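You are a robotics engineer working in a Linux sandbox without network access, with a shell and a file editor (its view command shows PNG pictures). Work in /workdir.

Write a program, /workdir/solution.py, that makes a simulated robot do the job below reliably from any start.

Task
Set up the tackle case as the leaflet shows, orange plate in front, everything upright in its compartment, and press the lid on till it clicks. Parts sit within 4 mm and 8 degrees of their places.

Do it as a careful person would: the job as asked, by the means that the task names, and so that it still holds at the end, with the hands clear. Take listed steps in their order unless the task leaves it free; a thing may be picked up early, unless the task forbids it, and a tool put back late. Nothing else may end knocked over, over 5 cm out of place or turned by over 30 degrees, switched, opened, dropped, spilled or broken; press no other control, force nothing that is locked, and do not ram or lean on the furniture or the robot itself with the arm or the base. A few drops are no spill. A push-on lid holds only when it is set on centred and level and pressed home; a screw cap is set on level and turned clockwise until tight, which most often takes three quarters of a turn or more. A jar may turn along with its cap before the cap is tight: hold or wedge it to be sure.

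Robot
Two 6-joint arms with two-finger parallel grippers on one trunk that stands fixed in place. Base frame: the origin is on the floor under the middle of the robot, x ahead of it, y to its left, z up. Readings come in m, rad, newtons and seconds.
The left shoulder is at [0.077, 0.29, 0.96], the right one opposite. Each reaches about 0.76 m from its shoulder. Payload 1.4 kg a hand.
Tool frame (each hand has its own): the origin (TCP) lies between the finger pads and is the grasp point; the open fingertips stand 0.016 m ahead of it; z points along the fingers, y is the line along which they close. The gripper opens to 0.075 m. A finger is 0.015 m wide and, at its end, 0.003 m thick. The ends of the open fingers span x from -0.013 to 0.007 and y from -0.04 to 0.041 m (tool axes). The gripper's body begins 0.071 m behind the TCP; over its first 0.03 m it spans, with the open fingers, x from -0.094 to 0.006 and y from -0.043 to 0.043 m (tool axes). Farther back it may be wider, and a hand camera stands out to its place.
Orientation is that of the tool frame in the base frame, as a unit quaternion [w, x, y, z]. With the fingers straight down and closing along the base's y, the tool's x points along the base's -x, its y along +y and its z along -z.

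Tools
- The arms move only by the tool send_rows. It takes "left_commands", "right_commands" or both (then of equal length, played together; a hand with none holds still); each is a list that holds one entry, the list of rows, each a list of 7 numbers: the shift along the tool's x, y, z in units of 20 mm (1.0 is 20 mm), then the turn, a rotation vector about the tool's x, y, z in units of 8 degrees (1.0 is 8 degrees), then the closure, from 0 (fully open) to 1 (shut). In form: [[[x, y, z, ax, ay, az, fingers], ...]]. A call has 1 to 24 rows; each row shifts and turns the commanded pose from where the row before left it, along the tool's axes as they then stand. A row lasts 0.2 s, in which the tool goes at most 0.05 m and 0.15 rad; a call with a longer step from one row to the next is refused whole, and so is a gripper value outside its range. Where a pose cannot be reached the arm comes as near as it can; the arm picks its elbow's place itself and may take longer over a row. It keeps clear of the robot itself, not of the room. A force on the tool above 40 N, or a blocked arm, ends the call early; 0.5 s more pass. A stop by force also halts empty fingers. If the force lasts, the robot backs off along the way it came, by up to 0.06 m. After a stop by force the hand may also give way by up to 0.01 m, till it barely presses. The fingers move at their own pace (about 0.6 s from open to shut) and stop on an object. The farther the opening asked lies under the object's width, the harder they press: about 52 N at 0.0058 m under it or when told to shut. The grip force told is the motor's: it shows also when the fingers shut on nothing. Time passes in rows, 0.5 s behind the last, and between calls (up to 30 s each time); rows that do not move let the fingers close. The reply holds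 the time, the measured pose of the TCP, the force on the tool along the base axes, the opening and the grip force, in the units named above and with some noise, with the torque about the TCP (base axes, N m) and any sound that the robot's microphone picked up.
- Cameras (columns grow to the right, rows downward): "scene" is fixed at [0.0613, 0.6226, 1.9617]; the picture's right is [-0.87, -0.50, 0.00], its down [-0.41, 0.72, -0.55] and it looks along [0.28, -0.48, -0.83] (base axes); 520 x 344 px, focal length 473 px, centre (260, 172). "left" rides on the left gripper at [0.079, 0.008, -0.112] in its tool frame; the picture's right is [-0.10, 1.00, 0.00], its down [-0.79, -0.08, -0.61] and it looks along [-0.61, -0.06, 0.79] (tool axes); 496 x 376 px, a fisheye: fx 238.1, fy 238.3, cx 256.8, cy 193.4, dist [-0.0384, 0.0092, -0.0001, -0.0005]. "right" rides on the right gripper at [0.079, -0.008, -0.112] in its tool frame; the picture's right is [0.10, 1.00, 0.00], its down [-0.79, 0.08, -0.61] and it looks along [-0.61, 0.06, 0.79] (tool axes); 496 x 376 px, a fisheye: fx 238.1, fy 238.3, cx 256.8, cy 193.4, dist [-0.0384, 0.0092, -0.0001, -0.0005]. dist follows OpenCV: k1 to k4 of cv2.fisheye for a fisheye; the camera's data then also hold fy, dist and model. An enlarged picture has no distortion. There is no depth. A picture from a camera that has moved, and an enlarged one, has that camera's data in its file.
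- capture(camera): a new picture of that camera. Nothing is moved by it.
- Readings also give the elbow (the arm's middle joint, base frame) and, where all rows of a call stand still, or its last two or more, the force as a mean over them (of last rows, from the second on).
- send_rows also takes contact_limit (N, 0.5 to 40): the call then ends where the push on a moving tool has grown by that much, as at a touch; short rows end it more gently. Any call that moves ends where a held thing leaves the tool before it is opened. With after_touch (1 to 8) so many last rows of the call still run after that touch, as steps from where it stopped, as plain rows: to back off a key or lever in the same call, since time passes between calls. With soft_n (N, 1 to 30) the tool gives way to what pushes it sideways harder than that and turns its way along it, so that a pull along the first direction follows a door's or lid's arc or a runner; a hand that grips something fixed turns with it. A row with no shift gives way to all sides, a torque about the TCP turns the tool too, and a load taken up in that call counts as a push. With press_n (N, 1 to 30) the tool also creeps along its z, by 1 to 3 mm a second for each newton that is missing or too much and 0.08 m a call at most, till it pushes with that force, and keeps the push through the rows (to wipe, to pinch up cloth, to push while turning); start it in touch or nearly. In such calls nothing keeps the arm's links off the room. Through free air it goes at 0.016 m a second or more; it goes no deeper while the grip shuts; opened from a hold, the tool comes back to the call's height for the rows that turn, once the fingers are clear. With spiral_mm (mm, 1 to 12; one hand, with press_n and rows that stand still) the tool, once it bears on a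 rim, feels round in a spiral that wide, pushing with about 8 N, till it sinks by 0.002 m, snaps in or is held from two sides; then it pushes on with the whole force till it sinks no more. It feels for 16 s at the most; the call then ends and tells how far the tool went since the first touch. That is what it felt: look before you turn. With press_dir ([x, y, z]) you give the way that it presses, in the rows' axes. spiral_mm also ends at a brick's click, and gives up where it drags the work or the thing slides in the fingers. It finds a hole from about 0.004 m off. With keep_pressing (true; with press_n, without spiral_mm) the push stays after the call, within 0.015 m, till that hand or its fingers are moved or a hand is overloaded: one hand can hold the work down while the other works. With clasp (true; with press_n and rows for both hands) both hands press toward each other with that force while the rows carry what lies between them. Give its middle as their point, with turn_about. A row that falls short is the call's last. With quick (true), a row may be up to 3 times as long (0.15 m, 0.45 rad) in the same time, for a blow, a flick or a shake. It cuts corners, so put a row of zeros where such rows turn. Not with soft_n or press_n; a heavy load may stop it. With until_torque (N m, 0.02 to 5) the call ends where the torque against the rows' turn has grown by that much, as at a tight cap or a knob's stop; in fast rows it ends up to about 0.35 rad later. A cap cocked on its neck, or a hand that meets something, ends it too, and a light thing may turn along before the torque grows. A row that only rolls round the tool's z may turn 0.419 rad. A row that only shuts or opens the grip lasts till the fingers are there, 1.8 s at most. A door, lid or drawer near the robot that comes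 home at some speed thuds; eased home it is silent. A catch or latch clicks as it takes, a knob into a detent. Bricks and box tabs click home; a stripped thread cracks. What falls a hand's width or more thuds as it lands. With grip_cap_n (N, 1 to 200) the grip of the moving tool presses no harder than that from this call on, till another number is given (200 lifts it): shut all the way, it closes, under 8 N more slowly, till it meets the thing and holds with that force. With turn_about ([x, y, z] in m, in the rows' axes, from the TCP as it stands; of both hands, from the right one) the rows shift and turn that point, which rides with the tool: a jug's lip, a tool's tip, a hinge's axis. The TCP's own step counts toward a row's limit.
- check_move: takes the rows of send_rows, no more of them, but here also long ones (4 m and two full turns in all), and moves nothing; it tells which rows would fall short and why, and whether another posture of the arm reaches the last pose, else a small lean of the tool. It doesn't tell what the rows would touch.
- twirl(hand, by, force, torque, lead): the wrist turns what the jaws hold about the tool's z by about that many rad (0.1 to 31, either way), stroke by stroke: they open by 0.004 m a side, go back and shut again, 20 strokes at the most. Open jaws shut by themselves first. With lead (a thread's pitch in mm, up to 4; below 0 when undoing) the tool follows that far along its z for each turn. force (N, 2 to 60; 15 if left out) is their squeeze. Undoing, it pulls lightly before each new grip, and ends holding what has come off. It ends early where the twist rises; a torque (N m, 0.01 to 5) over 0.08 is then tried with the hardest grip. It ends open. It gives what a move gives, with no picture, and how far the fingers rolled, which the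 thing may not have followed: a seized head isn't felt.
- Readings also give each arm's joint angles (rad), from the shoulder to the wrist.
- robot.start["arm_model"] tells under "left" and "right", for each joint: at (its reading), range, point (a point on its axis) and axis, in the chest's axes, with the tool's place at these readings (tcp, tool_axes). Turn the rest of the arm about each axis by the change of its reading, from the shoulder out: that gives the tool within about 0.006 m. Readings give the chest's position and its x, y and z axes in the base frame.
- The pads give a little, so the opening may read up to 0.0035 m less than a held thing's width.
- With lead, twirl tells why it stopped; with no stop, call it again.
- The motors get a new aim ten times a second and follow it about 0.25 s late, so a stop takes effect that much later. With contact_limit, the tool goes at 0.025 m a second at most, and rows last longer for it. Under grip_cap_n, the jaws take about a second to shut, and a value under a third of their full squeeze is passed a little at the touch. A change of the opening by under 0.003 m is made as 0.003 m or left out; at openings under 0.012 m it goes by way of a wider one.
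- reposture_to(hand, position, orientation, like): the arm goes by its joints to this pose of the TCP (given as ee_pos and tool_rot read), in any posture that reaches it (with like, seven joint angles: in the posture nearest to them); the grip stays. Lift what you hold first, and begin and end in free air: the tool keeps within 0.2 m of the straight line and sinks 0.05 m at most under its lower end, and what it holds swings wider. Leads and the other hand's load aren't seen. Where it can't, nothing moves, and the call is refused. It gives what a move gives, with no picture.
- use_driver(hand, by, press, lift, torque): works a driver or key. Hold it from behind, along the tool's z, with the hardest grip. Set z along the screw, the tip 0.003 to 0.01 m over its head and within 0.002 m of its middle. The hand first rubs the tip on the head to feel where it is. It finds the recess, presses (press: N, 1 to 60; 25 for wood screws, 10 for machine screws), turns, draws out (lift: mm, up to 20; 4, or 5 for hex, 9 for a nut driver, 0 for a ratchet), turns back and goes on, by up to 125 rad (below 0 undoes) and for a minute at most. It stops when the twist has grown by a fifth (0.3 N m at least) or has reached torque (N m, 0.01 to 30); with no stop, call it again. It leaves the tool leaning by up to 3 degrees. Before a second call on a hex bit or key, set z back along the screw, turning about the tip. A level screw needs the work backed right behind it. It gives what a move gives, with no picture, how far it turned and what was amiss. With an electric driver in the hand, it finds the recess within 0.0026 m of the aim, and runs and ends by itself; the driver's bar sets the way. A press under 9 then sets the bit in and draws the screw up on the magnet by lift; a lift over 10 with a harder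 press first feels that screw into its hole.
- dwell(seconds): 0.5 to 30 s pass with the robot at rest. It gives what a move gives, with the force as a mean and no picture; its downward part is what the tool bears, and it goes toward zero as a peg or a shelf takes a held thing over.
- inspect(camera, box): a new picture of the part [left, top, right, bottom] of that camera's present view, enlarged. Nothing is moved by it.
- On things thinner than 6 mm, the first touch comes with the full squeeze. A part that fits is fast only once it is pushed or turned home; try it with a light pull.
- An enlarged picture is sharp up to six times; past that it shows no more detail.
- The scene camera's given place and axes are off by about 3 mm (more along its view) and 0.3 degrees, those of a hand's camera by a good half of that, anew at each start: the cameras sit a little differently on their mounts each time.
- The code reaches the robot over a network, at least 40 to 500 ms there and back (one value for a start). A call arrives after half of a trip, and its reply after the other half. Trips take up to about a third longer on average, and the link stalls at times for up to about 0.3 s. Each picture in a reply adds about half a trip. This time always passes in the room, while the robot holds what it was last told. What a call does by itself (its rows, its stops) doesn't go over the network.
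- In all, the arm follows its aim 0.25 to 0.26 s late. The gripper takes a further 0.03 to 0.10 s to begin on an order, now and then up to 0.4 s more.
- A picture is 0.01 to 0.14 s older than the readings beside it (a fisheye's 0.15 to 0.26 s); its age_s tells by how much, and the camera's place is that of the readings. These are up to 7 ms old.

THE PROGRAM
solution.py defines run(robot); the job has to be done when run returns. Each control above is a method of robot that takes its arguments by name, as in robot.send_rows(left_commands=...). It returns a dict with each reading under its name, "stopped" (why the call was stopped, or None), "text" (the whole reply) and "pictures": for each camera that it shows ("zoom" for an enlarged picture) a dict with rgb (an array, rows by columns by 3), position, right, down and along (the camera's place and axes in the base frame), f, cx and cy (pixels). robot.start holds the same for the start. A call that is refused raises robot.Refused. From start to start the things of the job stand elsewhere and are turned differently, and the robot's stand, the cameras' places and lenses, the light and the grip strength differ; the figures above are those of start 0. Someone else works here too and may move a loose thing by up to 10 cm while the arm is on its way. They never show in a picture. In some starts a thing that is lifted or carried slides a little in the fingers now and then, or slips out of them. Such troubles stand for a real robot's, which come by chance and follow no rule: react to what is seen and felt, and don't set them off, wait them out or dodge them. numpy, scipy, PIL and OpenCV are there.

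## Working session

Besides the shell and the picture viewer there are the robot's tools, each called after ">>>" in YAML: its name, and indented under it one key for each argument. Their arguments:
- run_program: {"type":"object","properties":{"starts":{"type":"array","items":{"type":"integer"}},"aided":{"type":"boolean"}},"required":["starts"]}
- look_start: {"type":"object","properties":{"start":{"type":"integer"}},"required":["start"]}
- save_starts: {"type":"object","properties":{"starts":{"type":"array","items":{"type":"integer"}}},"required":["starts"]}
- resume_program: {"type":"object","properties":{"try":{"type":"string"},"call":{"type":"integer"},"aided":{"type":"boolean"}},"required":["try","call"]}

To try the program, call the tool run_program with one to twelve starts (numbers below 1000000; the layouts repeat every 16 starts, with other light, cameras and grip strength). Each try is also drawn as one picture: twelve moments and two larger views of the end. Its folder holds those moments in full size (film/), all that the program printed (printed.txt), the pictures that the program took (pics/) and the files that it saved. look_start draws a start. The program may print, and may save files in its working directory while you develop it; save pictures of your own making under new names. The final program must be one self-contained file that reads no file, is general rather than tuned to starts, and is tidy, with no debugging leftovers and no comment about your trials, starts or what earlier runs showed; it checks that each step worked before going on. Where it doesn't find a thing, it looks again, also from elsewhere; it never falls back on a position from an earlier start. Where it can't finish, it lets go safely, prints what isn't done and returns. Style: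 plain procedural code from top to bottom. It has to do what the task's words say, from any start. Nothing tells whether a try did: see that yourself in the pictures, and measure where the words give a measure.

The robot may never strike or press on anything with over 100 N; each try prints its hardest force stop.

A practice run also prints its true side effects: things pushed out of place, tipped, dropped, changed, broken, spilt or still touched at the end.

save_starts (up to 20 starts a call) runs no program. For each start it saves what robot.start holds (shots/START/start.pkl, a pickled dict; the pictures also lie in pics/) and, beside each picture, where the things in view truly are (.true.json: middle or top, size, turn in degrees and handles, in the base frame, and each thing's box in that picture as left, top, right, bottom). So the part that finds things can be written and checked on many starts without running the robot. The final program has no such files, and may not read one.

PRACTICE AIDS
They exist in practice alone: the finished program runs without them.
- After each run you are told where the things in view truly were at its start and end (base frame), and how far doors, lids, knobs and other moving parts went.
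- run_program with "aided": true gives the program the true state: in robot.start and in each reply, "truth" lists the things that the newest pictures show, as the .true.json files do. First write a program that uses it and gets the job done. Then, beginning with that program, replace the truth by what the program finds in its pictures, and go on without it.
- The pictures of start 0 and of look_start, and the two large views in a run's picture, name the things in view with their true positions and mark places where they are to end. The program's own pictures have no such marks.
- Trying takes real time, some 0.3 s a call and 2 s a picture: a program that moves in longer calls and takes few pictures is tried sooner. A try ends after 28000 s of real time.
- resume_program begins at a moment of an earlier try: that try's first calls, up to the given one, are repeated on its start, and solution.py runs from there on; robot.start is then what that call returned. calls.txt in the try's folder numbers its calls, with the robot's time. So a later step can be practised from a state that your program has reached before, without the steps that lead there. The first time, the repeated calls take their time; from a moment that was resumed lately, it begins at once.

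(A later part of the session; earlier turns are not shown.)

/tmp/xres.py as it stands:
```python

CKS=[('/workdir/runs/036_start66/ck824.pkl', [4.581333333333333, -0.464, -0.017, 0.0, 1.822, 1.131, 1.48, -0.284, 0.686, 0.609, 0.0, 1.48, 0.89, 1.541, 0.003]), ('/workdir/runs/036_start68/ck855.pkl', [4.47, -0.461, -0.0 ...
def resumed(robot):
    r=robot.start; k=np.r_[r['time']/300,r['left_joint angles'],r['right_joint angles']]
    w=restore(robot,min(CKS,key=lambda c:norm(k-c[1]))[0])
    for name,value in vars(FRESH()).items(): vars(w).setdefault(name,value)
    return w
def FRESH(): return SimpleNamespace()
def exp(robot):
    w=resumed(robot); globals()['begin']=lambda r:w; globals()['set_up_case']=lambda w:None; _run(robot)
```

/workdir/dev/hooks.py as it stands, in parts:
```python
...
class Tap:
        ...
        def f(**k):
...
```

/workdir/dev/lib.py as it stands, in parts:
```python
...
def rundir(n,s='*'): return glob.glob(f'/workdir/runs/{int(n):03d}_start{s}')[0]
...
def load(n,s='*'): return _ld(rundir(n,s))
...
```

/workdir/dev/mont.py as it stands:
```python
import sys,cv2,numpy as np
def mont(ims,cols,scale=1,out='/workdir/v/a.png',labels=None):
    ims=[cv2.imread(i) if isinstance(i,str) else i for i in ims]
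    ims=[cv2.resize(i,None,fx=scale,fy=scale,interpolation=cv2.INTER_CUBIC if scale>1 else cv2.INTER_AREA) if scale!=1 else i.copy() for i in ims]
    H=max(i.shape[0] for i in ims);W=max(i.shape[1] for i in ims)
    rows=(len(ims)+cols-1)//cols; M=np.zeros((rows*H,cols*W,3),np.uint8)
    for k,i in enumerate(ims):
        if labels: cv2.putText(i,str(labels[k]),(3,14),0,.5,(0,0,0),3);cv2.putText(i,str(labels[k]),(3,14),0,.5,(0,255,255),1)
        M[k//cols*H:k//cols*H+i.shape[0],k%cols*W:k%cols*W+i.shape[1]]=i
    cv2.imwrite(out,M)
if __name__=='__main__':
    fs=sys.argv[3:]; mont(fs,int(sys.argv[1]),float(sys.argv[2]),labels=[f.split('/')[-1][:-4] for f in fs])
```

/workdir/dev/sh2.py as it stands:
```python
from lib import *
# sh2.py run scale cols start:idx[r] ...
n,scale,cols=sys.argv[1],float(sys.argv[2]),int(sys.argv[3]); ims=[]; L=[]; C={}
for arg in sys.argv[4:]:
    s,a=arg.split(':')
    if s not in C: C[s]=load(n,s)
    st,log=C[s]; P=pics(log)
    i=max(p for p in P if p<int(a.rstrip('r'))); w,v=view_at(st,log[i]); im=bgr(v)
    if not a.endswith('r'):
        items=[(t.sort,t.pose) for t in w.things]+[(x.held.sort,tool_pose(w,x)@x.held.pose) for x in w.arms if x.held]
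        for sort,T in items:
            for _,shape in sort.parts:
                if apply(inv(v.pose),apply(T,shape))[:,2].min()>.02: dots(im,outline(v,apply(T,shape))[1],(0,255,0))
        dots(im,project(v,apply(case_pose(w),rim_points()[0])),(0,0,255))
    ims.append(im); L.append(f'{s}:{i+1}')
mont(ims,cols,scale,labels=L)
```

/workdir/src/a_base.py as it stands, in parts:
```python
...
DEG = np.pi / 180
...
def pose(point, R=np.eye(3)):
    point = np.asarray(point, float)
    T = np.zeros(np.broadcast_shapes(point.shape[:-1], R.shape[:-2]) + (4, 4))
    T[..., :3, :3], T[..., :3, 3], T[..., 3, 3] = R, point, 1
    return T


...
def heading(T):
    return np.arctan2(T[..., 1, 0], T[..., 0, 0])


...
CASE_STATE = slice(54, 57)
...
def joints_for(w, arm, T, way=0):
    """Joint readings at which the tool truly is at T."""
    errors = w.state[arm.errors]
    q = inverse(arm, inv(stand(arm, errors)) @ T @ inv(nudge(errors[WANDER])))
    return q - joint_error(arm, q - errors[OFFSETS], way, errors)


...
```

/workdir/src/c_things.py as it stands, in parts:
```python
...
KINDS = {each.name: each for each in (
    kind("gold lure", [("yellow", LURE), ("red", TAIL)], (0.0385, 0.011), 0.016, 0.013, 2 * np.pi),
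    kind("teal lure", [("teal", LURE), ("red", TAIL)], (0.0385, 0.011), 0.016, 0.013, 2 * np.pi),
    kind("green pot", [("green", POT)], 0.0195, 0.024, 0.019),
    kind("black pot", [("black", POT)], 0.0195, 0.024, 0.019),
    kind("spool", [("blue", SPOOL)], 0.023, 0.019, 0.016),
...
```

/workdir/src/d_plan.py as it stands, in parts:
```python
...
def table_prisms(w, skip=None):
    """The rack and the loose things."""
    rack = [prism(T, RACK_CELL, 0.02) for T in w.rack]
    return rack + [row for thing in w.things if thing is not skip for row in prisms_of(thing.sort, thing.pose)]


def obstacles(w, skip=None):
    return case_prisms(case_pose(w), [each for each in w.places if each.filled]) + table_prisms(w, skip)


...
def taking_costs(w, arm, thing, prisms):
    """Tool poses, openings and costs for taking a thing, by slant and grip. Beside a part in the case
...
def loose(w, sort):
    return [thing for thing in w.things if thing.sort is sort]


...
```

>>> run_program:
  starts: [97,81,103,108,100,109,119,124]
  aided: true

```text
start 97: the program ran to its end; ended at 1632 s after 811 calls; force stops 0; side effects: none; picture: runs/042_start97/film.png
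truly, at the start (base frame, m): tackle case middle [0.56, 0.048, 0.761], turned -99.0 degrees; divider middle [0.351, -0.227, 0.766], turned -81.0 degrees; divider middle [0.357, -0.262, 0.766], turned -81.0 degrees; divider middle [0.362, -0.298, 0.766], turned -81.0 degrees; divider middle [0.368, -0.333, 0.766], turned -81.0 degrees; divider middle [0.374, -0.369, 0.766], turned -81.0 degrees; divider middle [0.38, -0.404, 0.766], turned -81.0 degrees; gold jigging lure middle [0.557, 0.316, 0.748], turned -128.0 degrees; teal jigging lure middle [0.362, 0.104, 0.748], turned 16.0 degrees; green bait pot middle [0.365, -0.073, 0.752], turned 54.0 degrees; blue line spool middle [0.581, 0.429, 0.749], turned -115.0 degrees; blue line spool middle [0.343, 0.032, 0.749], turned -170.0 degrees; black bait pot middle [0.656, 0.272, 0.752], turned -35.0 degrees; red bobber middle [0.387, 0.167, 0.757], turned -113.0 degrees; yellow bobber middle [0.337, 0.284, 0.757], turned -26.0 degrees; pink depth weight middle [0.413, 0.027, 0.755], turned 9.0 degrees
truly, at the end (base frame, m): tackle case middle [0.455, 0.03, 0.761], turned -89.0 degrees; divider middle [0.394, 0.098, 0.762], turned -89.0 degrees; divider middle [0.395, 0.029, 0.762], turned -89.0 degrees; divider middle [0.396, -0.039, 0.762], turned -89.0 degrees; divider middle [0.458, -0.038, 0.762], turned -89.0 degrees; divider middle [0.517, 0.031, 0.762], turned -89.0 degrees; divider middle [0.455, 0.098, 0.762], turned -89.0 degrees; gold jigging lure middle [0.516, 0.099, 0.752], turned -90.0 degrees; teal jigging lure middle [0.519, -0.039, 0.752], turned -89.0 degrees; green bait pot middle [0.453, 0.135, 0.756], turned 12.0 degrees; blue line spool middle [0.455, 0.063, 0.753], turned -130.0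 degrees; blue line spool middle [0.457, -0.001, 0.753], turned -143.0 degrees; black bait pot middle [0.456, -0.072, 0.756], turned -5.0 degrees; red bobber middle [0.394, 0.133, 0.761], turned -37.0 degrees; yellow bobber middle [0.394, 0.063, 0.761], turned -115.0 degrees; pink depth weight middle [0.396, -0.005, 0.759], turned 40.0 degrees

start 81: the program ran to its end; ended at 1253 s after 810 calls; force stops 0; side effects: none; picture: runs/042_start81/film.png
truly, at the start (base frame, m): tackle case middle [0.56, 0.048, 0.761], turned -99.0 degrees; divider middle [0.351, -0.227, 0.766], turned -81.0 degrees; divider middle [0.357, -0.262, 0.766], turned -81.0 degrees; divider middle [0.362, -0.298, 0.766], turned -81.0 degrees; divider middle [0.368, -0.333, 0.766], turned -81.0 degrees; divider middle [0.374, -0.369, 0.766], turned -81.0 degrees; divider middle [0.38, -0.404, 0.766], turned -81.0 degrees; gold jigging lure middle [0.557, 0.316, 0.748], turned -128.0 degrees; teal jigging lure middle [0.362, 0.104, 0.748], turned 16.0 degrees; green bait pot middle [0.365, -0.073, 0.752], turned 54.0 degrees; blue line spool middle [0.581, 0.428, 0.749], turned -115.0 degrees; blue line spool middle [0.343, 0.032, 0.749], turned -170.0 degrees; black bait pot middle [0.656, 0.272, 0.752], turned -35.0 degrees; red bobber middle [0.387, 0.167, 0.757], turned -113.0 degrees; yellow bobber middle [0.337, 0.284, 0.757], turned -26.0 degrees; pink depth weight middle [0.413, 0.027, 0.755], turned 9.0 degrees
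truly, at the end (base frame, m): tackle case middle [0.453, 0.027, 0.761], turned -89.0 degrees; divider middle [0.394, -0.043, 0.762], turned -89.0 degrees; divider middle [0.393, 0.094, 0.762], turned -89.0 degrees; divider middle [0.393, 0.026, 0.762], turned -89.0 degrees; divider middle [0.455, -0.042, 0.762], turned -89.0 degrees; divider middle [0.454, 0.095, 0.762], turned -89.0 degrees; divider middle [0.515, 0.028, 0.762], turned -90.0 degrees; gold jigging lure middle [0.513, 0.096, 0.752], turned -90.0 degrees; teal jigging lure middle [0.515, -0.042, 0.752], turned -90.0 degrees; green bait pot middle [0.451, 0.13, 0.756], turned 25.0 degrees; blue line spool middle [0.454, 0.058, 0.753], turned -130.0 degrees; blue line spool middle [0.454, -0.004, 0.753], turned -141.0 degrees; black bait pot middle [0.453, -0.077, 0.756], turned 12.0 degrees; red bobber middle [0.391, 0.13, 0.761], turned -81.0 degrees; yellow bobber middle [0.394, 0.059, 0.761], turned -115.0 degrees; pink depth weight middle [0.392, -0.008, 0.759], turned 55.0 degrees

start 103: the program ran to its end; ended at 1760 s after 1194 calls; force stops 0; side effects: none; picture: runs/042_start103/film.png
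truly, at the start (base frame, m): tackle case middle [0.662, 0.055, 0.761], turned -91.0 degrees; divider middle [0.492, -0.081, 0.766], turned -93.0 degrees; divider middle [0.49, -0.117, 0.766], turned -93.0 degrees; divider middle [0.488, -0.153, 0.766], turned -93.0 degrees; divider middle [0.486, -0.189, 0.766], turned -93.0 degrees; divider middle [0.484, -0.225, 0.766], turned -93.0 degrees; divider middle [0.482, -0.26, 0.766], turned -93.0 degrees; gold jigging lure middle [0.649, 0.415, 0.748], turned -112.0 degrees; teal jigging lure middle [0.491, 0.403, 0.748], turned -75.0 degrees; green bait pot middle [0.468, 0.246, 0.752], turned -30.0 degrees; blue line spool middle [0.644, 0.301, 0.749], turned -180.0 degrees; blue line spool middle [0.474, 0.18, 0.749], turned 92.0 degrees; black bait pot middle [0.426, 0.101, 0.752], turned -119.0 degrees; red bobber middle [0.531, 0.048, 0.757], turned -87.0 degrees; yellow bobber middle [0.473, 0.021, 0.757], turned 137.0 degrees; pink depth weight middle [0.757, 0.36, 0.755], turned -11.0 degrees
truly, at the end (base frame, m): tackle case middle [0.481, 0.1, 0.761], turned -88.0 degrees; divider middle [0.543, 0.102, 0.762], turned -88.0 degrees; divider middle [0.48, 0.169, 0.762], turned -88.0 degrees; divider middle [0.424, 0.03, 0.762], turned -88.0 degrees; divider middle [0.484, 0.032, 0.762], turned -88.0 degrees; divider middle [0.419, 0.167, 0.762], turned -88.0 degrees; divider middle [0.421, 0.099, 0.762], turned -88.0 degrees; gold jigging lure middle [0.541, 0.171, 0.752], turned -89.0 degrees; teal jigging lure middle [0.546, 0.033, 0.752], turned -88.0 degrees; green bait pot middle [0.479, 0.204, 0.756], turned -29.0 degrees; blue line spool middle [0.483, 0.068, 0.753], turned -177.0 degrees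; blue line spool middle [0.48, 0.132, 0.753], turned 108.0 degrees; black bait pot middle [0.485, -0.004, 0.756], turned -88.0 degrees; red bobber middle [0.42, 0.201, 0.761], turned -85.0 degrees; yellow bobber middle [0.42, 0.134, 0.761], turned 124.0 degrees; pink depth weight middle [0.423, 0.064, 0.759], turned 6.0 degrees

start 108: the program ran to its end; ended at 1442 s after 863 calls; force stops 0; side effects: none; picture: runs/042_start108/film.png
truly, at the start (base frame, m): tackle case middle [0.538, -0.07, 0.761], turned -88.0 degrees; divider middle [0.349, -0.264, 0.766], turned -94.0 degrees; divider middle [0.346, -0.3, 0.766], turned -94.0 degrees; divider middle [0.344, -0.336, 0.766], turned -94.0 degrees; divider middle [0.342, -0.372, 0.766], turned -94.0 degrees; divider middle [0.339, -0.408, 0.766], turned -94.0 degrees; divider middle [0.337, -0.444, 0.766], turned -94.0 degrees; gold jigging lure middle [0.399, -0.125, 0.748], turned 70.0 degrees; teal jigging lure middle [0.34, -0.016, 0.748], turned -179.0 degrees; green bait pot middle [0.693, -0.106, 0.752], turned 177.0 degrees; blue line spool middle [0.432, 0.363, 0.749], turned 81.0 degrees; blue line spool middle [0.318, -0.08, 0.749], turned -119.0 degrees; black bait pot middle [0.595, 0.151, 0.752], turned 22.0 degrees; red bobber middle [0.392, 0.296, 0.757], turned 88.0 degrees; yellow bobber middle [0.438, 0.29, 0.757], turned 96.0 degrees; pink depth weight middle [0.437, 0.193, 0.755], turned -38.0 degrees
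truly, at the end (base frame, m): tackle case middle [0.432, -0.042, 0.761], turned -99.0 degrees; divider middle [0.373, -0.033, 0.762], turned -99.0 degrees; divider middle [0.362, -0.1, 0.762], turned -99.0 degrees; divider middle [0.382, 0.035, 0.762], turned -99.0 degrees; divider middle [0.423, -0.11, 0.762], turned -99.0 degrees; divider middle [0.443, 0.026, 0.762], turned -99.0 degrees; divider middle [0.494, -0.051, 0.762], turned -99.0 degrees; gold jigging lure middle [0.504, 0.016, 0.752], turned -101.0 degrees; teal jigging lure middle [0.484, -0.12, 0.752], turned -99.0 degrees; green bait pot middle [0.447, 0.06, 0.756], turned -177.0 degrees; blue line spool middle [0.438, -0.01, 0.753], turned 58.0 degrees; blue line spool middle [0.428, -0.074, 0.753], turned -83.0 degrees; black bait pot middle [0.416, -0.144, 0.756], turned 35.0 degrees; red bobber middle [0.389, 0.069, 0.761], turned 80.0 degrees; yellow bobber middle [0.378, 0.001, 0.761], turned 88.0 degrees; pink depth weight middle [0.368, -0.067, 0.759], turned -31.0 degrees

start 100: the program ran to its end; ended at 768 s after 398 calls; force stops 0; side effects: none; picture: runs/042_start100/film.png
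truly, at the start (base frame, m): tackle case middle [0.607, 0.048, 0.761], turned -89.0 degrees; divider middle [0.463, -0.227, 0.766], turned -88.0 degrees; divider middle [0.464, -0.263, 0.766], turned -88.0 degrees; divider middle [0.465, -0.299, 0.766], turned -88.0 degrees; divider middle [0.467, -0.335, 0.766], turned -88.0 degrees; divider middle [0.468, -0.371, 0.766], turned -88.0 degrees; divider middle [0.469, -0.407, 0.766], turned -88.0 degrees; gold jigging lure middle [0.692, 0.258, 0.748], turned 73.0 degrees; teal jigging lure middle [0.471, 0.366, 0.748], turned -129.0 degrees; green bait pot middle [0.435, 0.211, 0.752], turned 50.0 degrees; blue line spool middle [0.708, 0.486, 0.749], turned 67.0 degrees; blue line spool middle [0.435, -0.095, 0.749], turned 62.0 degrees; black bait pot middle [0.782, 0.318, 0.752], turned 156.0 degrees; red bobber middle [0.54, 0.265, 0.757], turned -66.0 degrees; yellow bobber middle [0.756, 0.389, 0.757], turned 6.0 degrees; pink depth weight middle [0.553, 0.338, 0.755], turned -39.0 degrees
truly, at the end (base frame, m): tackle case middle [0.482, 0.054, 0.761], turned -82.0 degrees; divider middle [0.432, -0.022, 0.762], turned -82.0 degrees; divider middle [0.423, 0.046, 0.762], turned -82.0 degrees; divider middle [0.492, -0.013, 0.762], turned -82.0 degrees; divider middle [0.475, 0.122, 0.762], turned -82.0 degrees; divider middle [0.414, 0.114, 0.762], turned -82.0 degrees; divider middle [0.544, 0.063, 0.762], turned -82.0 degrees; gold jigging lure middle [0.692, 0.258, 0.748], turned 73.0 degrees; green bait pot middle [0.428, 0.258, 0.752], turned 65.0 degrees; blue line spool middle [0.708, 0.486, 0.749], turned 67.0 degrees; blue line spool middle [0.427, -0.521, 0.749], turned 16.0 degrees;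 black bait pot middle [0.782, 0.318, 0.752], turned 156.0 degrees; red bobber middle [0.54, 0.265, 0.757], turned -66.0 degrees; yellow bobber middle [0.756, 0.389, 0.757], turned 6.0 degrees; pink depth weight middle [0.553, 0.338, 0.755], turned -39.0 degrees; case lid middle [0.646, -0.302, 0.758], turned -100.0 degrees
Stopped: the gold lure could not be put in its place. Not in place: gold lure, teal lure, green pot, spool, spool, black pot, red bobber, yellow bobber, pink weight, purple weight, lid

start 109: the program ran to its end; ended at 1745 s after 950 calls; force stops 0; side effects: none; picture: runs/042_start109/film.png
truly, at the start (base frame, m): tackle case middle [0.596, -0.195, 0.761], turned 85.0 degrees; divider middle [0.42, -0.348, 0.766], turned -93.0 degrees; divider middle [0.418, -0.384, 0.766], turned -93.0 degrees; divider middle [0.415, -0.42, 0.766], turned -93.0 degrees; divider middle [0.413, -0.456, 0.766], turned -93.0 degrees; divider middle [0.411, -0.492, 0.766], turned -93.0 degrees; divider middle [0.409, -0.528, 0.766], turned -93.0 degrees; gold jigging lure middle [0.438, 0.152, 0.748], turned 131.0 degrees; teal jigging lure middle [0.404, 0.059, 0.748], turned -156.0 degrees; green bait pot middle [0.44, -0.162, 0.752], turned -62.0 degrees; blue line spool middle [0.624, 0.066, 0.749], turned -9.0 degrees; blue line spool middle [0.365, -0.67, 0.749], turned -163.0 degrees; black bait pot middle [0.521, 0.191, 0.752], turned -5.0 degrees; red bobber middle [0.42, -0.031, 0.757], turned 126.0 degrees; yellow bobber middle [0.71, 0.124, 0.757], turned -49.0 degrees; pink depth weight middle [0.59, 0.216, 0.755], turned -12.0 degrees
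truly, at the end (base frame, m): tackle case middle [0.427, -0.013, 0.761], turned -89.0 degrees; divider middle [0.369, -0.082, 0.762], turned -88.0 degrees; divider middle [0.489, -0.011, 0.762], turned -89.0 degrees; divider middle [0.367, -0.014, 0.762], turned -89.0 degrees; divider middle [0.426, 0.056, 0.762], turned -89.0 degrees; divider middle [0.365, 0.055, 0.762], turned -89.0 degrees; divider middle [0.429, -0.081, 0.762], turned -89.0 degrees; gold jigging lure middle [0.489, 0.059, 0.752], turned -88.0 degrees; teal jigging lure middle [0.491, -0.082, 0.752], turned -89.0 degrees; green bait pot middle [0.425, 0.09, 0.756], turned -76.0 degrees; blue line spool middle [0.428, 0.019, 0.753], turned 22.0 degrees; blue line spool middle [0.427, -0.044, 0.753], turned -116.0 degrees; black bait pot middle [0.429, -0.116, 0.756], turned 11.0 degrees; red bobber middle [0.365, 0.09, 0.761], turned -98.0 degrees; yellow bobber middle [0.366, 0.021, 0.761], turned -77.0 degrees; pink depth weight middle [0.367, -0.047, 0.759], turned -11.0 degrees

start 119: the program ran to its end; ended at 1727 s after 911 calls; force stops 0; side effects: none; picture: runs/042_start119/film.png
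truly, at the start (base frame, m): tackle case middle [0.662, 0.055, 0.761], turned -91.0 degrees; divider middle [0.492, -0.081, 0.766], turned -93.0 degrees; divider middle [0.49, -0.117, 0.766], turned -93.0 degrees; divider middle [0.488, -0.153, 0.766], turned -93.0 degrees; divider middle [0.486, -0.189, 0.766], turned -93.0 degrees; divider middle [0.484, -0.225, 0.766], turned -93.0 degrees; divider middle [0.482, -0.26, 0.766], turned -93.0 degrees; gold jigging lure middle [0.649, 0.415, 0.748], turned -112.0 degrees; teal jigging lure middle [0.491, 0.403, 0.748], turned -75.0 degrees; green bait pot middle [0.468, 0.246, 0.752], turned -30.0 degrees; blue line spool middle [0.644, 0.301, 0.749], turned -180.0 degrees; blue line spool middle [0.474, 0.18, 0.749], turned 92.0 degrees; black bait pot middle [0.426, 0.101, 0.752], turned -119.0 degrees; red bobber middle [0.531, 0.048, 0.757], turned -87.0 degrees; yellow bobber middle [0.473, 0.021, 0.757], turned 137.0 degrees; pink depth weight middle [0.757, 0.36, 0.755], turned -11.0 degrees
truly, at the end (base frame, m): tackle case middle [0.483, 0.101, 0.761], turned -88.0 degrees; divider middle [0.545, 0.103, 0.762], turned -88.0 degrees; divider middle [0.481, 0.17, 0.762], turned -88.0 degrees; divider middle [0.487, 0.033, 0.762], turned -88.0 degrees; divider middle [0.421, 0.167, 0.762], turned -88.0 degrees; divider middle [0.425, 0.031, 0.762], turned -88.0 degrees; divider middle [0.423, 0.099, 0.762], turned -88.0 degrees; gold jigging lure middle [0.543, 0.172, 0.752], turned -88.0 degrees; teal jigging lure middle [0.547, 0.034, 0.752], turned -88.0 degrees; green bait pot middle [0.48, 0.204, 0.756], turned -29.0 degrees; blue line spool middle [0.485, 0.07, 0.753], turned -178.0 degrees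; blue line spool middle [0.483, 0.133, 0.753], turned 108.0 degrees; black bait pot middle [0.487, -0.002, 0.756], turned -147.0 degrees; red bobber middle [0.42, 0.203, 0.761], turned -84.0 degrees; yellow bobber middle [0.422, 0.133, 0.761], turned 124.0 degrees; pink depth weight middle [0.425, 0.065, 0.759], turned -40.0 degrees
Stopped: no lid was found. Not in place: lid

start 124: the program ran to its end; ended at 1301 s after 838 calls; force stops 0; side effects: none; picture: runs/042_start124/film.png
truly, at the start (base frame, m): tackle case middle [0.538, -0.07, 0.761], turned -88.0 degrees; divider middle [0.349, -0.264, 0.766], turned -94.0 degrees; divider middle [0.346, -0.3, 0.766], turned -94.0 degrees; divider middle [0.344, -0.336, 0.766], turned -94.0 degrees; divider middle [0.342, -0.372, 0.766], turned -94.0 degrees; divider middle [0.339, -0.408, 0.766], turned -94.0 degrees; divider middle [0.337, -0.444, 0.766], turned -94.0 degrees; gold jigging lure middle [0.399, -0.125, 0.748], turned 70.0 degrees; teal jigging lure middle [0.34, -0.016, 0.748], turned -179.0 degrees; green bait pot middle [0.693, -0.106, 0.752], turned 177.0 degrees; blue line spool middle [0.432, 0.363, 0.749], turned 81.0 degrees; blue line spool middle [0.318, -0.08, 0.749], turned -119.0 degrees; black bait pot middle [0.595, 0.151, 0.752], turned 22.0 degrees; red bobber middle [0.392, 0.296, 0.757], turned 88.0 degrees; yellow bobber middle [0.438, 0.29, 0.757], turned 96.0 degrees; pink depth weight middle [0.437, 0.193, 0.755], turned -38.0 degrees
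truly, at the end (base frame, m): tackle case middle [0.432, -0.042, 0.761], turned -98.0 degrees; divider middle [0.383, 0.034, 0.762], turned -98.0 degrees; divider middle [0.373, -0.033, 0.762], turned -98.0 degrees; divider middle [0.364, -0.101, 0.762], turned -98.0 degrees; divider middle [0.423, -0.11, 0.762], turned -98.0 degrees; divider middle [0.443, 0.025, 0.762], turned -98.0 degrees; divider middle [0.494, -0.051, 0.762], turned -98.0 degrees; gold jigging lure middle [0.503, 0.016, 0.752], turned -98.0 degrees; teal jigging lure middle [0.483, -0.119, 0.752], turned -98.0 degrees; green bait pot middle [0.447, 0.06, 0.756], turned 154.0 degrees; blue line spool middle [0.438, -0.01, 0.753], turned 57.0 degrees; blue line spool middle [0.428, -0.073, 0.753], turned -127.0 degrees; black bait pot middle [0.417, -0.144, 0.756], turned 29.0 degrees; red bobber middle [0.388, 0.069, 0.761], turned 80.0 degrees; yellow bobber middle [0.377, 0.001, 0.761], turned 87.0 degrees; pink depth weight middle [0.368, -0.068, 0.759], turned -31.0 degrees
```

```bash
cd /workdir; for s in 97 81 103 108 109 124; do echo "== $s"; grep -E "SLIP|MOVED|STOP|snap|pull" runs/042_start$s/notes.txt | cut -c1-110| head -8; done; echo; grep -E "^[0-9]+ (pack|aside|stand|missing|SLIP)" runs/042_start100/notes.txt | cut -c1-120| tail -24; echo; tail -22 runs/042_start119/notes.txt | cut -c1-140
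```

```text
== 97
804 STOP stopped in row 11 (right hand): it sank and bears again, or is held from two sides; the commanded pos
804 TEXT heard: snap
== 81
803 STOP stopped in row 11 (right hand): it sank and bears again, or is held from two sides; the commanded pos
803 TEXT heard: snap
== 103
942 pull [ 0.759 -0.272] 1.428 [ 0.774 -0.272  0.037] [ 0.714 -0.274  0.037] 62
953 pulled [-0.4 -0.7 -3.3]
959 pull [ 0.747 -0.273] 1.452 [ 0.762 -0.272  0.037] [ 0.702 -0.275  0.037] 60
969 pulled [3.7 0.7 3.7]
1187 STOP stopped in row 11 (left hand): it sank and bears again, or is held from two sides; the commanded pos
1187 TEXT heard: snap
== 108
857 STOP stopped in row 11 (right hand): it sank and bears again, or is held from two sides; the commanded pos
857 TEXT heard: snap
== 109
940 TEXT heard: snap
== 124
830 TEXT heard: snap

267 pack divider ('right', array([ 0.446, -0.371]), np.float64(0.1), 20)
274 pack divider ('right', array([ 0.455, -0.373]), np.float64(0.2), 25)
310 pack divider ('right', array([ 0.448, -0.266]), np.float64(0.1), 20)
343 pack divider ('right', array([ 0.451, -0.23 ]), np.float64(0.1), 20)
376 pack gold lure None
376 aside gold lure [0.683 0.255] None
379 pack gold lure None
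379 aside gold lure [0.684 0.256] None
381 pack gold lure None
381 aside gold lure [0.684 0.256] None
383 pack gold lure None
383 aside gold lure [0.685 0.255] None
385 pack gold lure None
385 aside gold lure [0.685 0.256] None
387 pack gold lure None
387 aside gold lure [0.684 0.256] None
389 pack gold lure None
389 aside gold lure [0.684 0.257] None
391 pack gold lure None
391 aside gold lure [0.685 0.255] None
393 pack gold lure None
393 aside gold lure [0.685 0.256] None
395 pack gold lure None
395 aside gold lure [0.684 0.255] None

807 up 0 [-14.9   0.2  -6.6]
810 pack lid None
810 aside lid [ 0.745 -0.272] ('right', array([ 0.57 , -0.486]), np.float64(10.8))
810 pull [ 0.745 -0.272] 1.42 [ 0.76  -0.271  0.037] [ 0.7   -0.274  0.037] 60
813 measure 0.9 0.53 1
821 pulled [2.8 0.9 0.9]
824 up 0 [-9.7  0.2 -6.1]
827 pack lid ('right', array([ 0.73 , -0.273]), np.float64(14.4), 35)
832 measure 0.99 0.75 1
835 measure 1 0.69 1
838 sunk [-0.3 -1.1 -0.8 -4.3 -3.7  1.3]
839 width 0.021
845 measure 0.45 0.56 0.63
845 grip [-0.5  3.1 -1.9 -0.3 -0.2 80.4]
850 over [-1.2 -0.4 16.1 -5.2 -3.   1.4]
851 lid [ 0.2  0.9 15.6  0.7 -8.7 -0.6]
852 lid [  2.5   3.2  15.4  10.8 -17.   -1.4]
853 pressed [  7.3  14.5  12.7  72.  -33.1  -3.1]
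854 pressed [ 10.   12.4  12.  152.2 -83.7  10.6]
857 up 0.034 [ 9.1  5.7 -9.4]
862 pack lid ('left', array([0.494, 0.118]), np.float64(0.4), 10)
869 measure 0.35 0.72 0.1
```

```bash
cd /workdir; awk '$1>=935' runs/042_start103/notes.txt | grep -vE "measure|^[0-9]+ up" | cut -c1-130 | head -50; cat dev/lib.py | head -60
```

```text
942 in place purple weight [-1.3 -1.3 -0.5  0.  -0.  -0. ] [ 1.6 67.9  0.   0. ]
942 CK 942
942 pack lid None
942 aside lid [ 0.759 -0.272] None
942 pull [ 0.759 -0.272] 1.428 [ 0.774 -0.272  0.037] [ 0.714 -0.274  0.037] 62
953 pulled [-0.4 -0.7 -3.3]
959 pack lid None
959 aside lid [ 0.747 -0.273] ('right', array([ 0.51 , -0.487]), np.float64(17.5))
959 pull [ 0.747 -0.273] 1.452 [ 0.762 -0.272  0.037] [ 0.702 -0.275  0.037] 60
969 pulled [3.7 0.7 3.7]
975 pack lid ('right', array([ 0.731, -0.274]), np.float64(13.2), 30)
987 sunk [ 0.1 -0.5 -1.1 -5.8  3.6 -0.4]
988 width 0.0205
995 grip [-2.2  1.2 -3.8 -1.  -0.8 40.8]
999 over [-1.5  2.9 10.8  0.5  2.1  6.9]
1001 over [-4.3 -0.5 12.1 -1.6  6.6  2.3]
1003 over [-2.7 -0.1 14.1  0.1  4.6  1. ]
1005 over [-3.  -1.4 12.  -2.7  9.1 -0.5]
1007 over [-1.9 -0.7 11.5 -2.6  8.7 -3. ]
1008 lid [-2.1 -0.5 10.2  1.2  6.9 -2.2]
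1009 lid [-2.  -0.6 10.1  7.3 -1.5 -4.1]
1010 pressed [  1.3   5.2   7.2  43.7 -17.9 -16.9]
1011 pressed [  3.3   4.6   5.9 148.3 -67.8  -4.3]
1018 pack lid ('left', array([0.485, 0.11 ]), np.float64(0.3), 15)
1029 pack lid ('left', array([0.478, 0.111]), np.float64(0.5), 20)
1039 sunk [-0.5  0.8 -0.4  0.2 -1.1  0.2]
1040 width 0.0135
1045 grip [-0.8 -0.2  0.2  0.1 -0.  -1.8]
1050 over [ 0.9 -0.6 16.6 -1.3 -5.9 -0.1]
1051 lid [-0.4  0.2  5.9  5.2  6.8  0.3]
1052 lid [ 0.3 -0.   3.2  0.  -4.7  0.2]
1053 pressed [ 0.5 -0.1  1.3 -0.2 -5.2  0.2]
1054 pressed [  0.2  -0.8  -0.2 -33.5  15.4   6.9]
1055 wedged 0.034 0.0333
1062 pack lid ('left', array([0.479, 0.097]), np.float64(0.7), 10)
1072 sunk [ -1.2   1.6  -1.4 -10.7  -0.4  -0.6]
1073 width 0.0135
1078 grip [  0.7   0.1   0.2  -0.1   0.1 -15.3]
1083 over [ 0.8 -0.7 12.7 -0.1  0.6  1.1]
1084 lid [ 0.5 -1.2  7.6 -5.9 -2.3  0.7]
1085 lid [ 0.5 -1.1  6.5 -5.  -0.6  0.7]
1086 pressed [ 0.9 -0.9  4.7 -4.8 -5.9  2.9]
1087 pressed [  0.    0.1   3.4 -21.5 -10.5  12.4]
1094 pack lid ('left', array([0.481, 0.099]), np.float64(1.0), 15)
1104 sunk [ 1.   1.1  0.7  3.4  4.4 -2.2]
1105 width 0.0135
1110 grip [ -1.5   0.3  -2.3   0.1  -0.  -12.8]
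1115 over [-0.6  0.3 13.6  0.9 -1.5  1.2]
1116 lid [-1.6  0.8  6.   5.4  8.   1.3]
1117 lid [-1.3  0.7  3.5  1.  -1.4  1.2]
import sys,glob,pickle,json,time
sys.path.insert(0,'/workdir/dev')
for _f in sorted(glob.glob('/workdir/src/[a-z]_*.py')): exec(compile(open(_f).read(),_f,'exec'))
from mont import mont
def note(*a): pass
np.set_printoptions(precision=3,suppress=True,linewidth=220)
def rundir(n,s='*'): return glob.glob(f'/workdir/runs/{int(n):03d}_start{s}')[0]
def _ld(d):
    st,log=pickle.load(open(d+'/log.pkl','rb'))
    if len(st.get('pictures') or {})<3 or 'arm_model' not in st:
        first=min(glob.glob('/workdir/runs/*_start'+d.split('start')[1]+'/log.pkl')); st=pickle.load(open(first,'rb'))[0]
    return st,log
def load(n,s='*'): return _ld(rundir(n,s))
def world_at(st,entry):
    w=begin(SimpleNamespace(start=st)); s=entry[3]; w.state=s['state'].copy() if len(s['state'])==57 else w.state
    for a,d in zip(w.arms,s['arms']): a.__dict__.update(d); a.link=a.q-BACKLASH*a.way
    if 'spread' in s: w.spread=s['spread'].astype(float)
    if 'world' in entry[2]:
        d=pickle.loads(entry[2]['world']); w.things=[SimpleNamespace(sort=KINDS[n],pose=T,doubt=1,merit=1) for n,T in d['things']]
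        for p,f in zip(w.places,d['filled']): p.filled=f
        for a,h in zip(w.arms,d['held']): a.held=h and SimpleNamespace(sort=KINDS[h[0]],pose=h[1])
    return w
def view_at(st,entry):
    w=world_at(st,entry); p=dict(list(entry[2]['pictures'].values())[0]); p['rgb']=cv2.imdecode(p['rgb'],1)
    arm=w.arms[entry[1]['camera']=='right']
    w.robot=SimpleNamespace(capture=lambda **k:{'pictures':{arm.hand:p}},inspect=lambda **k:{'pictures':{'zoom':p}})
    return w,snap(w,arm,None if entry[0]=='capture' else np.array([.5,0,0]))
def pics(log): return [i for i,e in enumerate(log) if e[0] in('capture','inspect')]
def bgr(v): return v.rgb[...,::-1].copy()
def dots(im,uv,c=(0,0,255),r=0):
    for u,v in np.asarray(uv).reshape(-1,2):
        if abs(u)<5000 and abs(v)<5000: cv2.circle(im,(int(u),int(v)),r,c,-1)
    return im
def logs(n): return [(int(d.split('start')[1]),*_ld(d)) for d in sorted(glob.glob(f'/workdir/runs/{int(n):03d}_*'))]
def truth(s): return json.load(open(glob.glob(f'/workdir/shots/{s%16}/pics/*scene*.true.json')[0]))['things']

def replay(w,entry):
    """view of a logged picture inside an existing world w"""
    p=dict(list(entry[2]['pictures'].values())[0]); p['rgb']=cv2.imdecode(p['rgb'],1); h=int(entry[1]['camera']=='right'); arm=w.arms[h]; d=entry[3]['arms'][h]
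    note_posture(w,arm,d['q'],forward(arm,d['q'])); arm.way=d['way']; arm.link=arm.q-BACKLASH*arm.way; arm.width=d['width']
    w.robot=SimpleNamespace(capture=lambda **k:{'pictures':{arm.hand:p}},inspect=lambda **k:{'pictures':{'zoom':p}})
    return snap(w,arm,None if entry[0]=='capture' else np.array([.5,0,0]))
def scatter(x,y,c,xr,yr,gx,gy,W=260,H=220):
    im=np.full((H,W,3),255,np.uint8); f=lambda a,b:(int((a-xr[0])/(xr[1]-xr[0])*W),int(H-(b-yr[0])/(yr[1]-yr[0])*H))
    for g in np.arange(np.ceil(xr[0]/gx)*gx,xr[1],gx): cv2.line(im,f(g,yr[0]),f(g,yr[1]),(120,)*3 if abs(g)<1e-9 else (220,)*3)
    for g in np.arange(np.ceil(yr[0]/gy)*gy,yr[1],gy): cv2.line(im,f(xr[0],g),f(xr[1],g),(120,)*3 if abs(g)<1e-9 else (220,)*3)
    C=cv2.applyColorMap((255*(c-np.min(c))/(np.ptp(c)+1e-9)).astype(np.uint8)[:,None],cv2.COLORMAP_JET)[:,0]
    for a,b,k in zip(x,y,C): cv2.circle(im,f(a,b),1,tuple(int(v) for v in k),-1)
    cv2.rectangle(im,(0,0),(W-1,H-1),(0,0,0)); return im
_h=open('/workdir/dev/hooks.py').read(); exec(_h[_h.index('def true_case'):])
```

```bash
cd /workdir; awk '$1>=1117' runs/042_start103/notes.txt | grep -E "pack|pressed|over|lid" | cut -c1-100 | head -30; for s in 97 81 108 109 124; do grep -E "over|^[0-9]+ lid|pressed" runs/042_start$s/notes.txt | tail -5 | cut -c1-70; echo; done; python3 - <<'EOF'
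import sys; sys.path.insert(0,'dev')
from lib import *
st,log=load(42,103)
for i in range(1045,len(log)):
    e=log[i]
    if 'press_n' in e[1]:
        t=[x for x in e[2].get('truth',[]) if 'lid' in x['name']]
        print(i,e[1]['press_n'],e[2]['left_ft_force'],e[2]['left_gripper_width'],(e[2]['stopped'] or '')[:100], t and (t[0]['centre'],t[0]['tilt']))
EOF
```

```text
1117 lid [-1.3  0.7  3.5  1.  -1.4  1.2]
1118 pressed [-0.9  0.5  1.1 -1.9 -7.4  1.1]
1119 pressed [ -1.4  -1.1   0.1 -26.3   5.8   4.5]
1124 pack lid ('left', array([0.479, 0.097]), np.float64(0.8), 20)
1145 over [-2.5  0.8 10.2  0.7 17.6 -1.4]
1147 over [-0.5  0.3 13.7  0.2  6.  -0.7]
1148 lid [ 0.2  0.2  8.4 -3.2 -4.2 -0.4]
1149 lid [ 0.4  0.2  6.3 -2.1 -2.6  1.4]
1150 pressed [ 0.4  0.   3.8 -2.5 -0.3  1.2]
1151 pressed [  0.9   1.    4.  -52.5 -11.9  19.6]
1156 pack lid ('left', array([0.481, 0.099]), np.float64(0.9), 10)
1160 pack lid ('left', array([0.483, 0.089]), np.float64(0.7), 0)
1184 over [ 0.8 -0.2 15.9 -7.  -3.8  3.5]
1185 lid [ 0.2 -0.4  9.1 -6.5  4.2  3.6]
1186 lid [-0.9  0.6  1.5 -5.7  3.1  3.5]
1187 pressed [-0.3  0.7 -1.4 -6.9 -3.7  3.5]
1188 pressed [ -0.8   1.9  -0.7  -9.7 -17.8   5.6]
801 over [ 0.6  0.5 14.1  5.2 -3.9  1.8]
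802 lid [-0.5 -0.4  4.6  0.9  2.5  1.8]
803 lid [ 0.3  0.2 -0.6 -0.1  3.7  1.7]
804 pressed [ 1.3  1.8 -4.4  1.1 -0.6 -1.8]
805 pressed [-0.9  1.3 -2.6 38.4 -5.  -3.5]

800 over [-0.1 -0.6 10.7 -3.1  5.2  0.5]
801 lid [ 1.2  0.2  8.3  0.  -0.5  0.4]
802 lid [ 0.3  1.5  1.9  2.2 -2.1  2.5]
803 pressed [ 0.2  2.4 -3.1  1.1 -6.   0.9]
804 pressed [-1.   1.7 -1.6 -1.  -1.7  1. ]

854 over [ 0.4 -0.2 12.2 -1.5 -2.6 -7.1]
855 lid [ 0.4  0.   9.1  0.8 -3.3 -6.9]
856 lid [ 0.7  0.4  0.8  1.1 -0.6 -6.7]
857 pressed [ 0.4  1.4 -2.1  1.1 -3.6 -4. ]
858 pressed [  0.    1.2  -0.8  13.8 -20.8  -3.7]

936 over [ -3.   -1.6  10.4 -13.3  14.3  -1.9]
938 over [-0.2 -0.1 14.2 -6.7  4.3  0.1]
939 lid [-0.6 -0.5  7.5 -3.1 -1.6 -0.7]
940 lid [-0.2 -0.4  1.6 -8.   0.8 -1.9]
941 pressed [-0.1 -0.3 -0.4 -4.8 -2.8 -4.1]

826 over [-1.7 -0.8 13.  -0.2  2.9  2.7]
828 over [-0.   0.1 15.2 -0.2  0.7  3.9]
829 lid [-0.1 -0.7  6.6 -8.2  7.3  3.1]
830 lid [ 0.4 -0.4  0.2 -0.5 -3.7  3.3]
831 pressed [ 0.2  0.4 -3.9  2.7 -7.6  2.5]

1052 18 [2.4, -0.9, 15.5] 0.0135  []
1053 26 [-10.3, 4.8, 8.2] 0.0135  []
1085 18 [-0.2, 0.2, 13.9] 0.0135  []
1086 26 [-6.4, 2.5, 16.1] 0.0139  []
1117 18 [2.3, -1.1, 15.1] 0.0135  []
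1118 26 [-7.4, 4.6, 9.2] 0.0135  []
1149 18 [-6.8, 3.5, 17.0] 0.0135  []
1150 26 [3.1, -0.9, 10.1] 0.0135  []
1186 18 [3.2, -1.9, 13.6] 0.0139  []
1187 26 [-0.1, -0.5, 0.2] 0.0139 stopped in row 11 (left hand): it sank and bears again, or is held from two sides; the commanded pos []
```

```bash
cd /workdir; python3 - <<'EOF'
import sys; sys.path.insert(0,'dev')
from lib import *
for s,a,b in((103,986,1012),(119,837,855)):
    st,log=load(42,s)
    print([round(log[i][2]['right_gripper_width']*1000,1) for i in range(a,b) if 'right_gripper_width' in log[i][2]])
st,log=load(42,103)
print(log[1053][2]['text'][-420:]); print(log[1150][2]['text'][-420:])
EOF
cat dev/res.py; cat dev/dry.py | head -30; python3 dev/sh2.py 42 0.7 3 119:844 119:858 119:866
```

```text
[35.0, 20.5, 13.5, 13.2, 13.2, 13.2, 13.2, 13.2, 13.2, 13.2, 13.2, 13.2, 13.2, 13.2, 13.2, 13.2, 13.2, 13.2, 13.9, 13.9, 13.2, 13.5, 33.7]
[34.8, 21.0, 13.5, 13.5, 13.5, 13.0, 13.0, 13.0, 13.0, 13.0, 13.8, 13.8, 13.2, 13.5, 34.5]
02, -0.01]
right_gripper_width: 0.0337
right_finger_force: 0.0
right_joint angles: [-0.463, -0.021, 0.0, 1.826, 1.14, 1.515, -0.262]
right_elbow: [0.073, -0.3059, 1.224]
left joints allow a turn about the tool's z of: [0.873, -3.316]
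the left tool went since the first touch: [0.0002, -0.0004, -0.0013]
chest position: [-0.0003, -0.0, 0.9601]
chest axes: [[1.0, 0.0, 0.0003], [0.0, 1.0, -0.0001], [-0.0003, 0.0001, 1.0]]
.0, 0.0, -0.02]
right_gripper_width: 0.0337
right_finger_force: 0.0
right_joint angles: [-0.464, -0.017, 0.0, 1.824, 1.141, 1.517, -0.262]
right_elbow: [0.074, -0.3072, 1.2241]
left joints allow a turn about the tool's z of: [0.873, -3.316]
the left tool went since the first touch: [0.0008, -0.0001, -0.0008]
chest position: [-0.0002, -0.0, 0.9601]
chest axes: [[1.0, 0.0, 0.0002], [0.0, 1.0, 0.0], [-0.0002, 0.0, 1.0]]
# res.py run:start:call ... [+xfile] -> solution.py that resumes from whichever of these checkpoints matches
import sys,os; from lib import *
out=[]; X=[a[1:] for a in sys.argv[1:] if a[0]=='+']
for a in sys.argv[1:]:
    if a[0]=='+': continue
    n,s,c=a.split(':'); d=rundir(n,s); f=f'{d}/ck{c}.key'
    if not os.path.exists(f):
        log=pickle.load(open(d+'/log.pkl','rb'))[1]; r=[e[2] for e in log[:int(c)] if 'left_joint angles' in e[2]][-1]
        open(f,'w').write(repr([r['time']/300]+list(r['left_joint angles'])+list(r['right_joint angles'])))
    out.append((f'{d}/ck{c}.pkl',eval(open(f).read())))
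open('/tmp/xres.py','w').write(f'''
CKS={out!r}
def resumed(robot):
    r=robot.start; k=np.r_[r['time']/300,r['left_joint angles'],r['right_joint angles']]
    w=restore(robot,min(CKS,key=lambda c:norm(k-c[1]))[0])
    for name,value in vars(FRESH()).items(): vars(w).setdefault(name,value)
    return w
def FRESH(): return SimpleNamespace()
def exp(robot):
    w=resumed(robot); globals()['begin']=lambda r:w; globals()['set_up_case']=lambda w:None; _run(robot)
''')
os.system('/workdir/dev/mk.sh /tmp/xres.py '+' '.join(X))
import os; os.environ['OMP_NUM_THREADS']=os.environ['OPENBLAS_NUM_THREADS']='1'
import lib
from lib import *
from p1 import world,LIDS
G=vars(lib); OUT=[]
def f2(T): return '(%d,%d,%d)'%(T[0,3]*100,T[1,3]*100,heading(T)/DEG)
def _take(w,plan):
    forget(w,plan.thing); plan.arm.held=SimpleNamespace(sort=plan.thing.sort); w.plan=plan; return True
def _lay(w,arm,goal):
    p=w.plan; ins=in_case(w,p.goal); lean=np.arccos(-p.hold[2,2])/DEG
    if not ins: w.things.append(SimpleNamespace(sort=p.thing.sort,pose=p.goal)); OUT.append(f'{p.thing.sort.name}:{arm.hand[0]}{f2(p.thing.pose)}>{f2(p.goal)}[{p.cost:.0f}]')
    elif p.cost>7 or p.thing.sort is LID: OUT.append(f'{p.thing.sort.name}:{arm.hand[0]}[{p.cost:.0f},{lean:.0f}]')
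    arm.held=None; return True
def _slide(w,s): w.state[CASE_STATE]=*s.route[-1][:2,3],heading(s.route[-1]); OUT.append('CASE'+f2(s.route[-1]))
def _closer(w,t): raise Unfinished('no grip for '+t.sort.name)
def _draw(w,lid):
    a=nearer(w,lid.pose[:2,3]); p=best_pull(w,a,lid) if norm(lid.pose[:2,3]-a.base[:2])>.57 else None
    if p is None: return False
    lid.pose=p[1]@inv(p[0])@lid.pose; OUT.append('PULL'+f2(lid.pose)+'%d'%(np.arccos(-p[0][2,2])/DEG)); return True
G.update(draw_in=_draw,take=_take,lay=_lay,slide_case=_slide,look=lambda *a:None,look_closer=_closer,in_place=lambda *a:True,seated=lambda *a:True,checkpoint=lambda w:None,
  slot_in=lambda w,p,t:_lay(w,p.arm,0),press_on=lambda w,p,t:_lay(w,p.arm,0),find=lambda w,s:loose(w,s))
EDGE={0:.278,11:.287,5:.275,6:.281,8:.332,9:.32,1:.263,10:.32,12:.284,13:.281}
def dry(s):
    w=world(s); w.edge=EDGE.get(s,w.edge); OUT.clear(); t0=time.time()
    if not loose(w,KINDS['purple weight']): w.things.append(SimpleNamespace(sort=KINDS['purple weight'],pose=flat(.6,.48)))
    try:
        stand_case(w)
        fill_case(w)
    except Unfinished as e: OUT.append('FAIL '+str(e))
    return f'{s} {time.time()-t0:.0f}s '+' '.join(OUT)
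```

View /workdir/v/a.png

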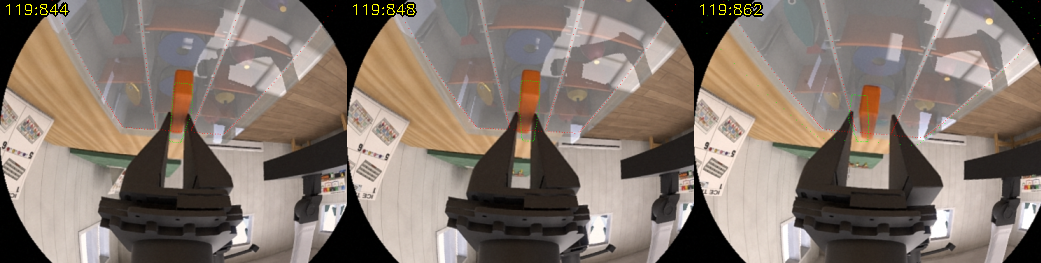

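```bash
cd /workdir; cat >> dev/lib.py <<'EOF'
def ck(n,s,c=None):
    d=rundir(n,s); c=c or max(int(f.split('ck')[-1][:-4]) for f in glob.glob(d+'/ck*.pkl'))
    class U(pickle.Unpickler):
        def persistent_load(s,k): return None if k=='robot' else KINDS[k]
    return U(open(f'{d}/ck{c}.pkl','rb')).load()
EOF
python3 - <<'EOF'
import sys; sys.path.insert(0,'dev')
from lib import *
w=ck(42,100)
for t in w.things: print(t.sort.name,t.pose[:3,3],round(heading(t.pose)/DEG))
t=loose(w,KINDS['gold lure'])[0]; arm=w.arms[0]
for name,pr in (('all',obstacles(w,t)),('none',[]),('table',table_prisms(w,t))):
    p,wd,c=taking_costs(w,arm,t,pr); k=np.unravel_index(c.argmin(),c.shape); print(name,c.min(),np.arccos(-p[k][2,2])/DEG,p[k][:3,3],p[k][:3,2],joints_for(w,arm,p[k]))
print(w.state[CASE_STATE])
EOF
```

```text
gold lure [ 0.683  0.255 -0.   ] 72
lid [ 0.638 -0.305 -0.001] 80
black pot [ 0.772  0.315 -0.   ] 0
yellow bobber [0.746 0.387 0.   ] 0
pink weight [ 0.542  0.336 -0.   ] 0
red bobber [ 0.53   0.262 -0.001] 0
teal lure [ 0.463  0.364 -0.001] -129
spool [ 0.697  0.483 -0.   ] 0
green pot [ 0.42   0.255 -0.002] 0
spool [ 0.419 -0.524 -0.001] 0
purple weight [ 0.421  0.466 -0.001] 0
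all inf 20.00000002734092 [0.689 0.258 0.02 ] [-0.304 -0.157 -0.94 ] [ 0.008  1.553  0.241  1.616  0.152 -0.444]
none 6.29542958626185 50.999999976105045 [0.681 0.254 0.018] [ 0.575  0.523 -0.629] [-0.204  1.282  0.832  0.35  -0.683 -0.716]
table 6.29542958626185 50.999999976105045 [0.681 0.254 0.018] [ 0.575  0.523 -0.629] [-0.204  1.282  0.832  0.35  -0.683 -0.716]
[0.473 0.052 0.134]
```

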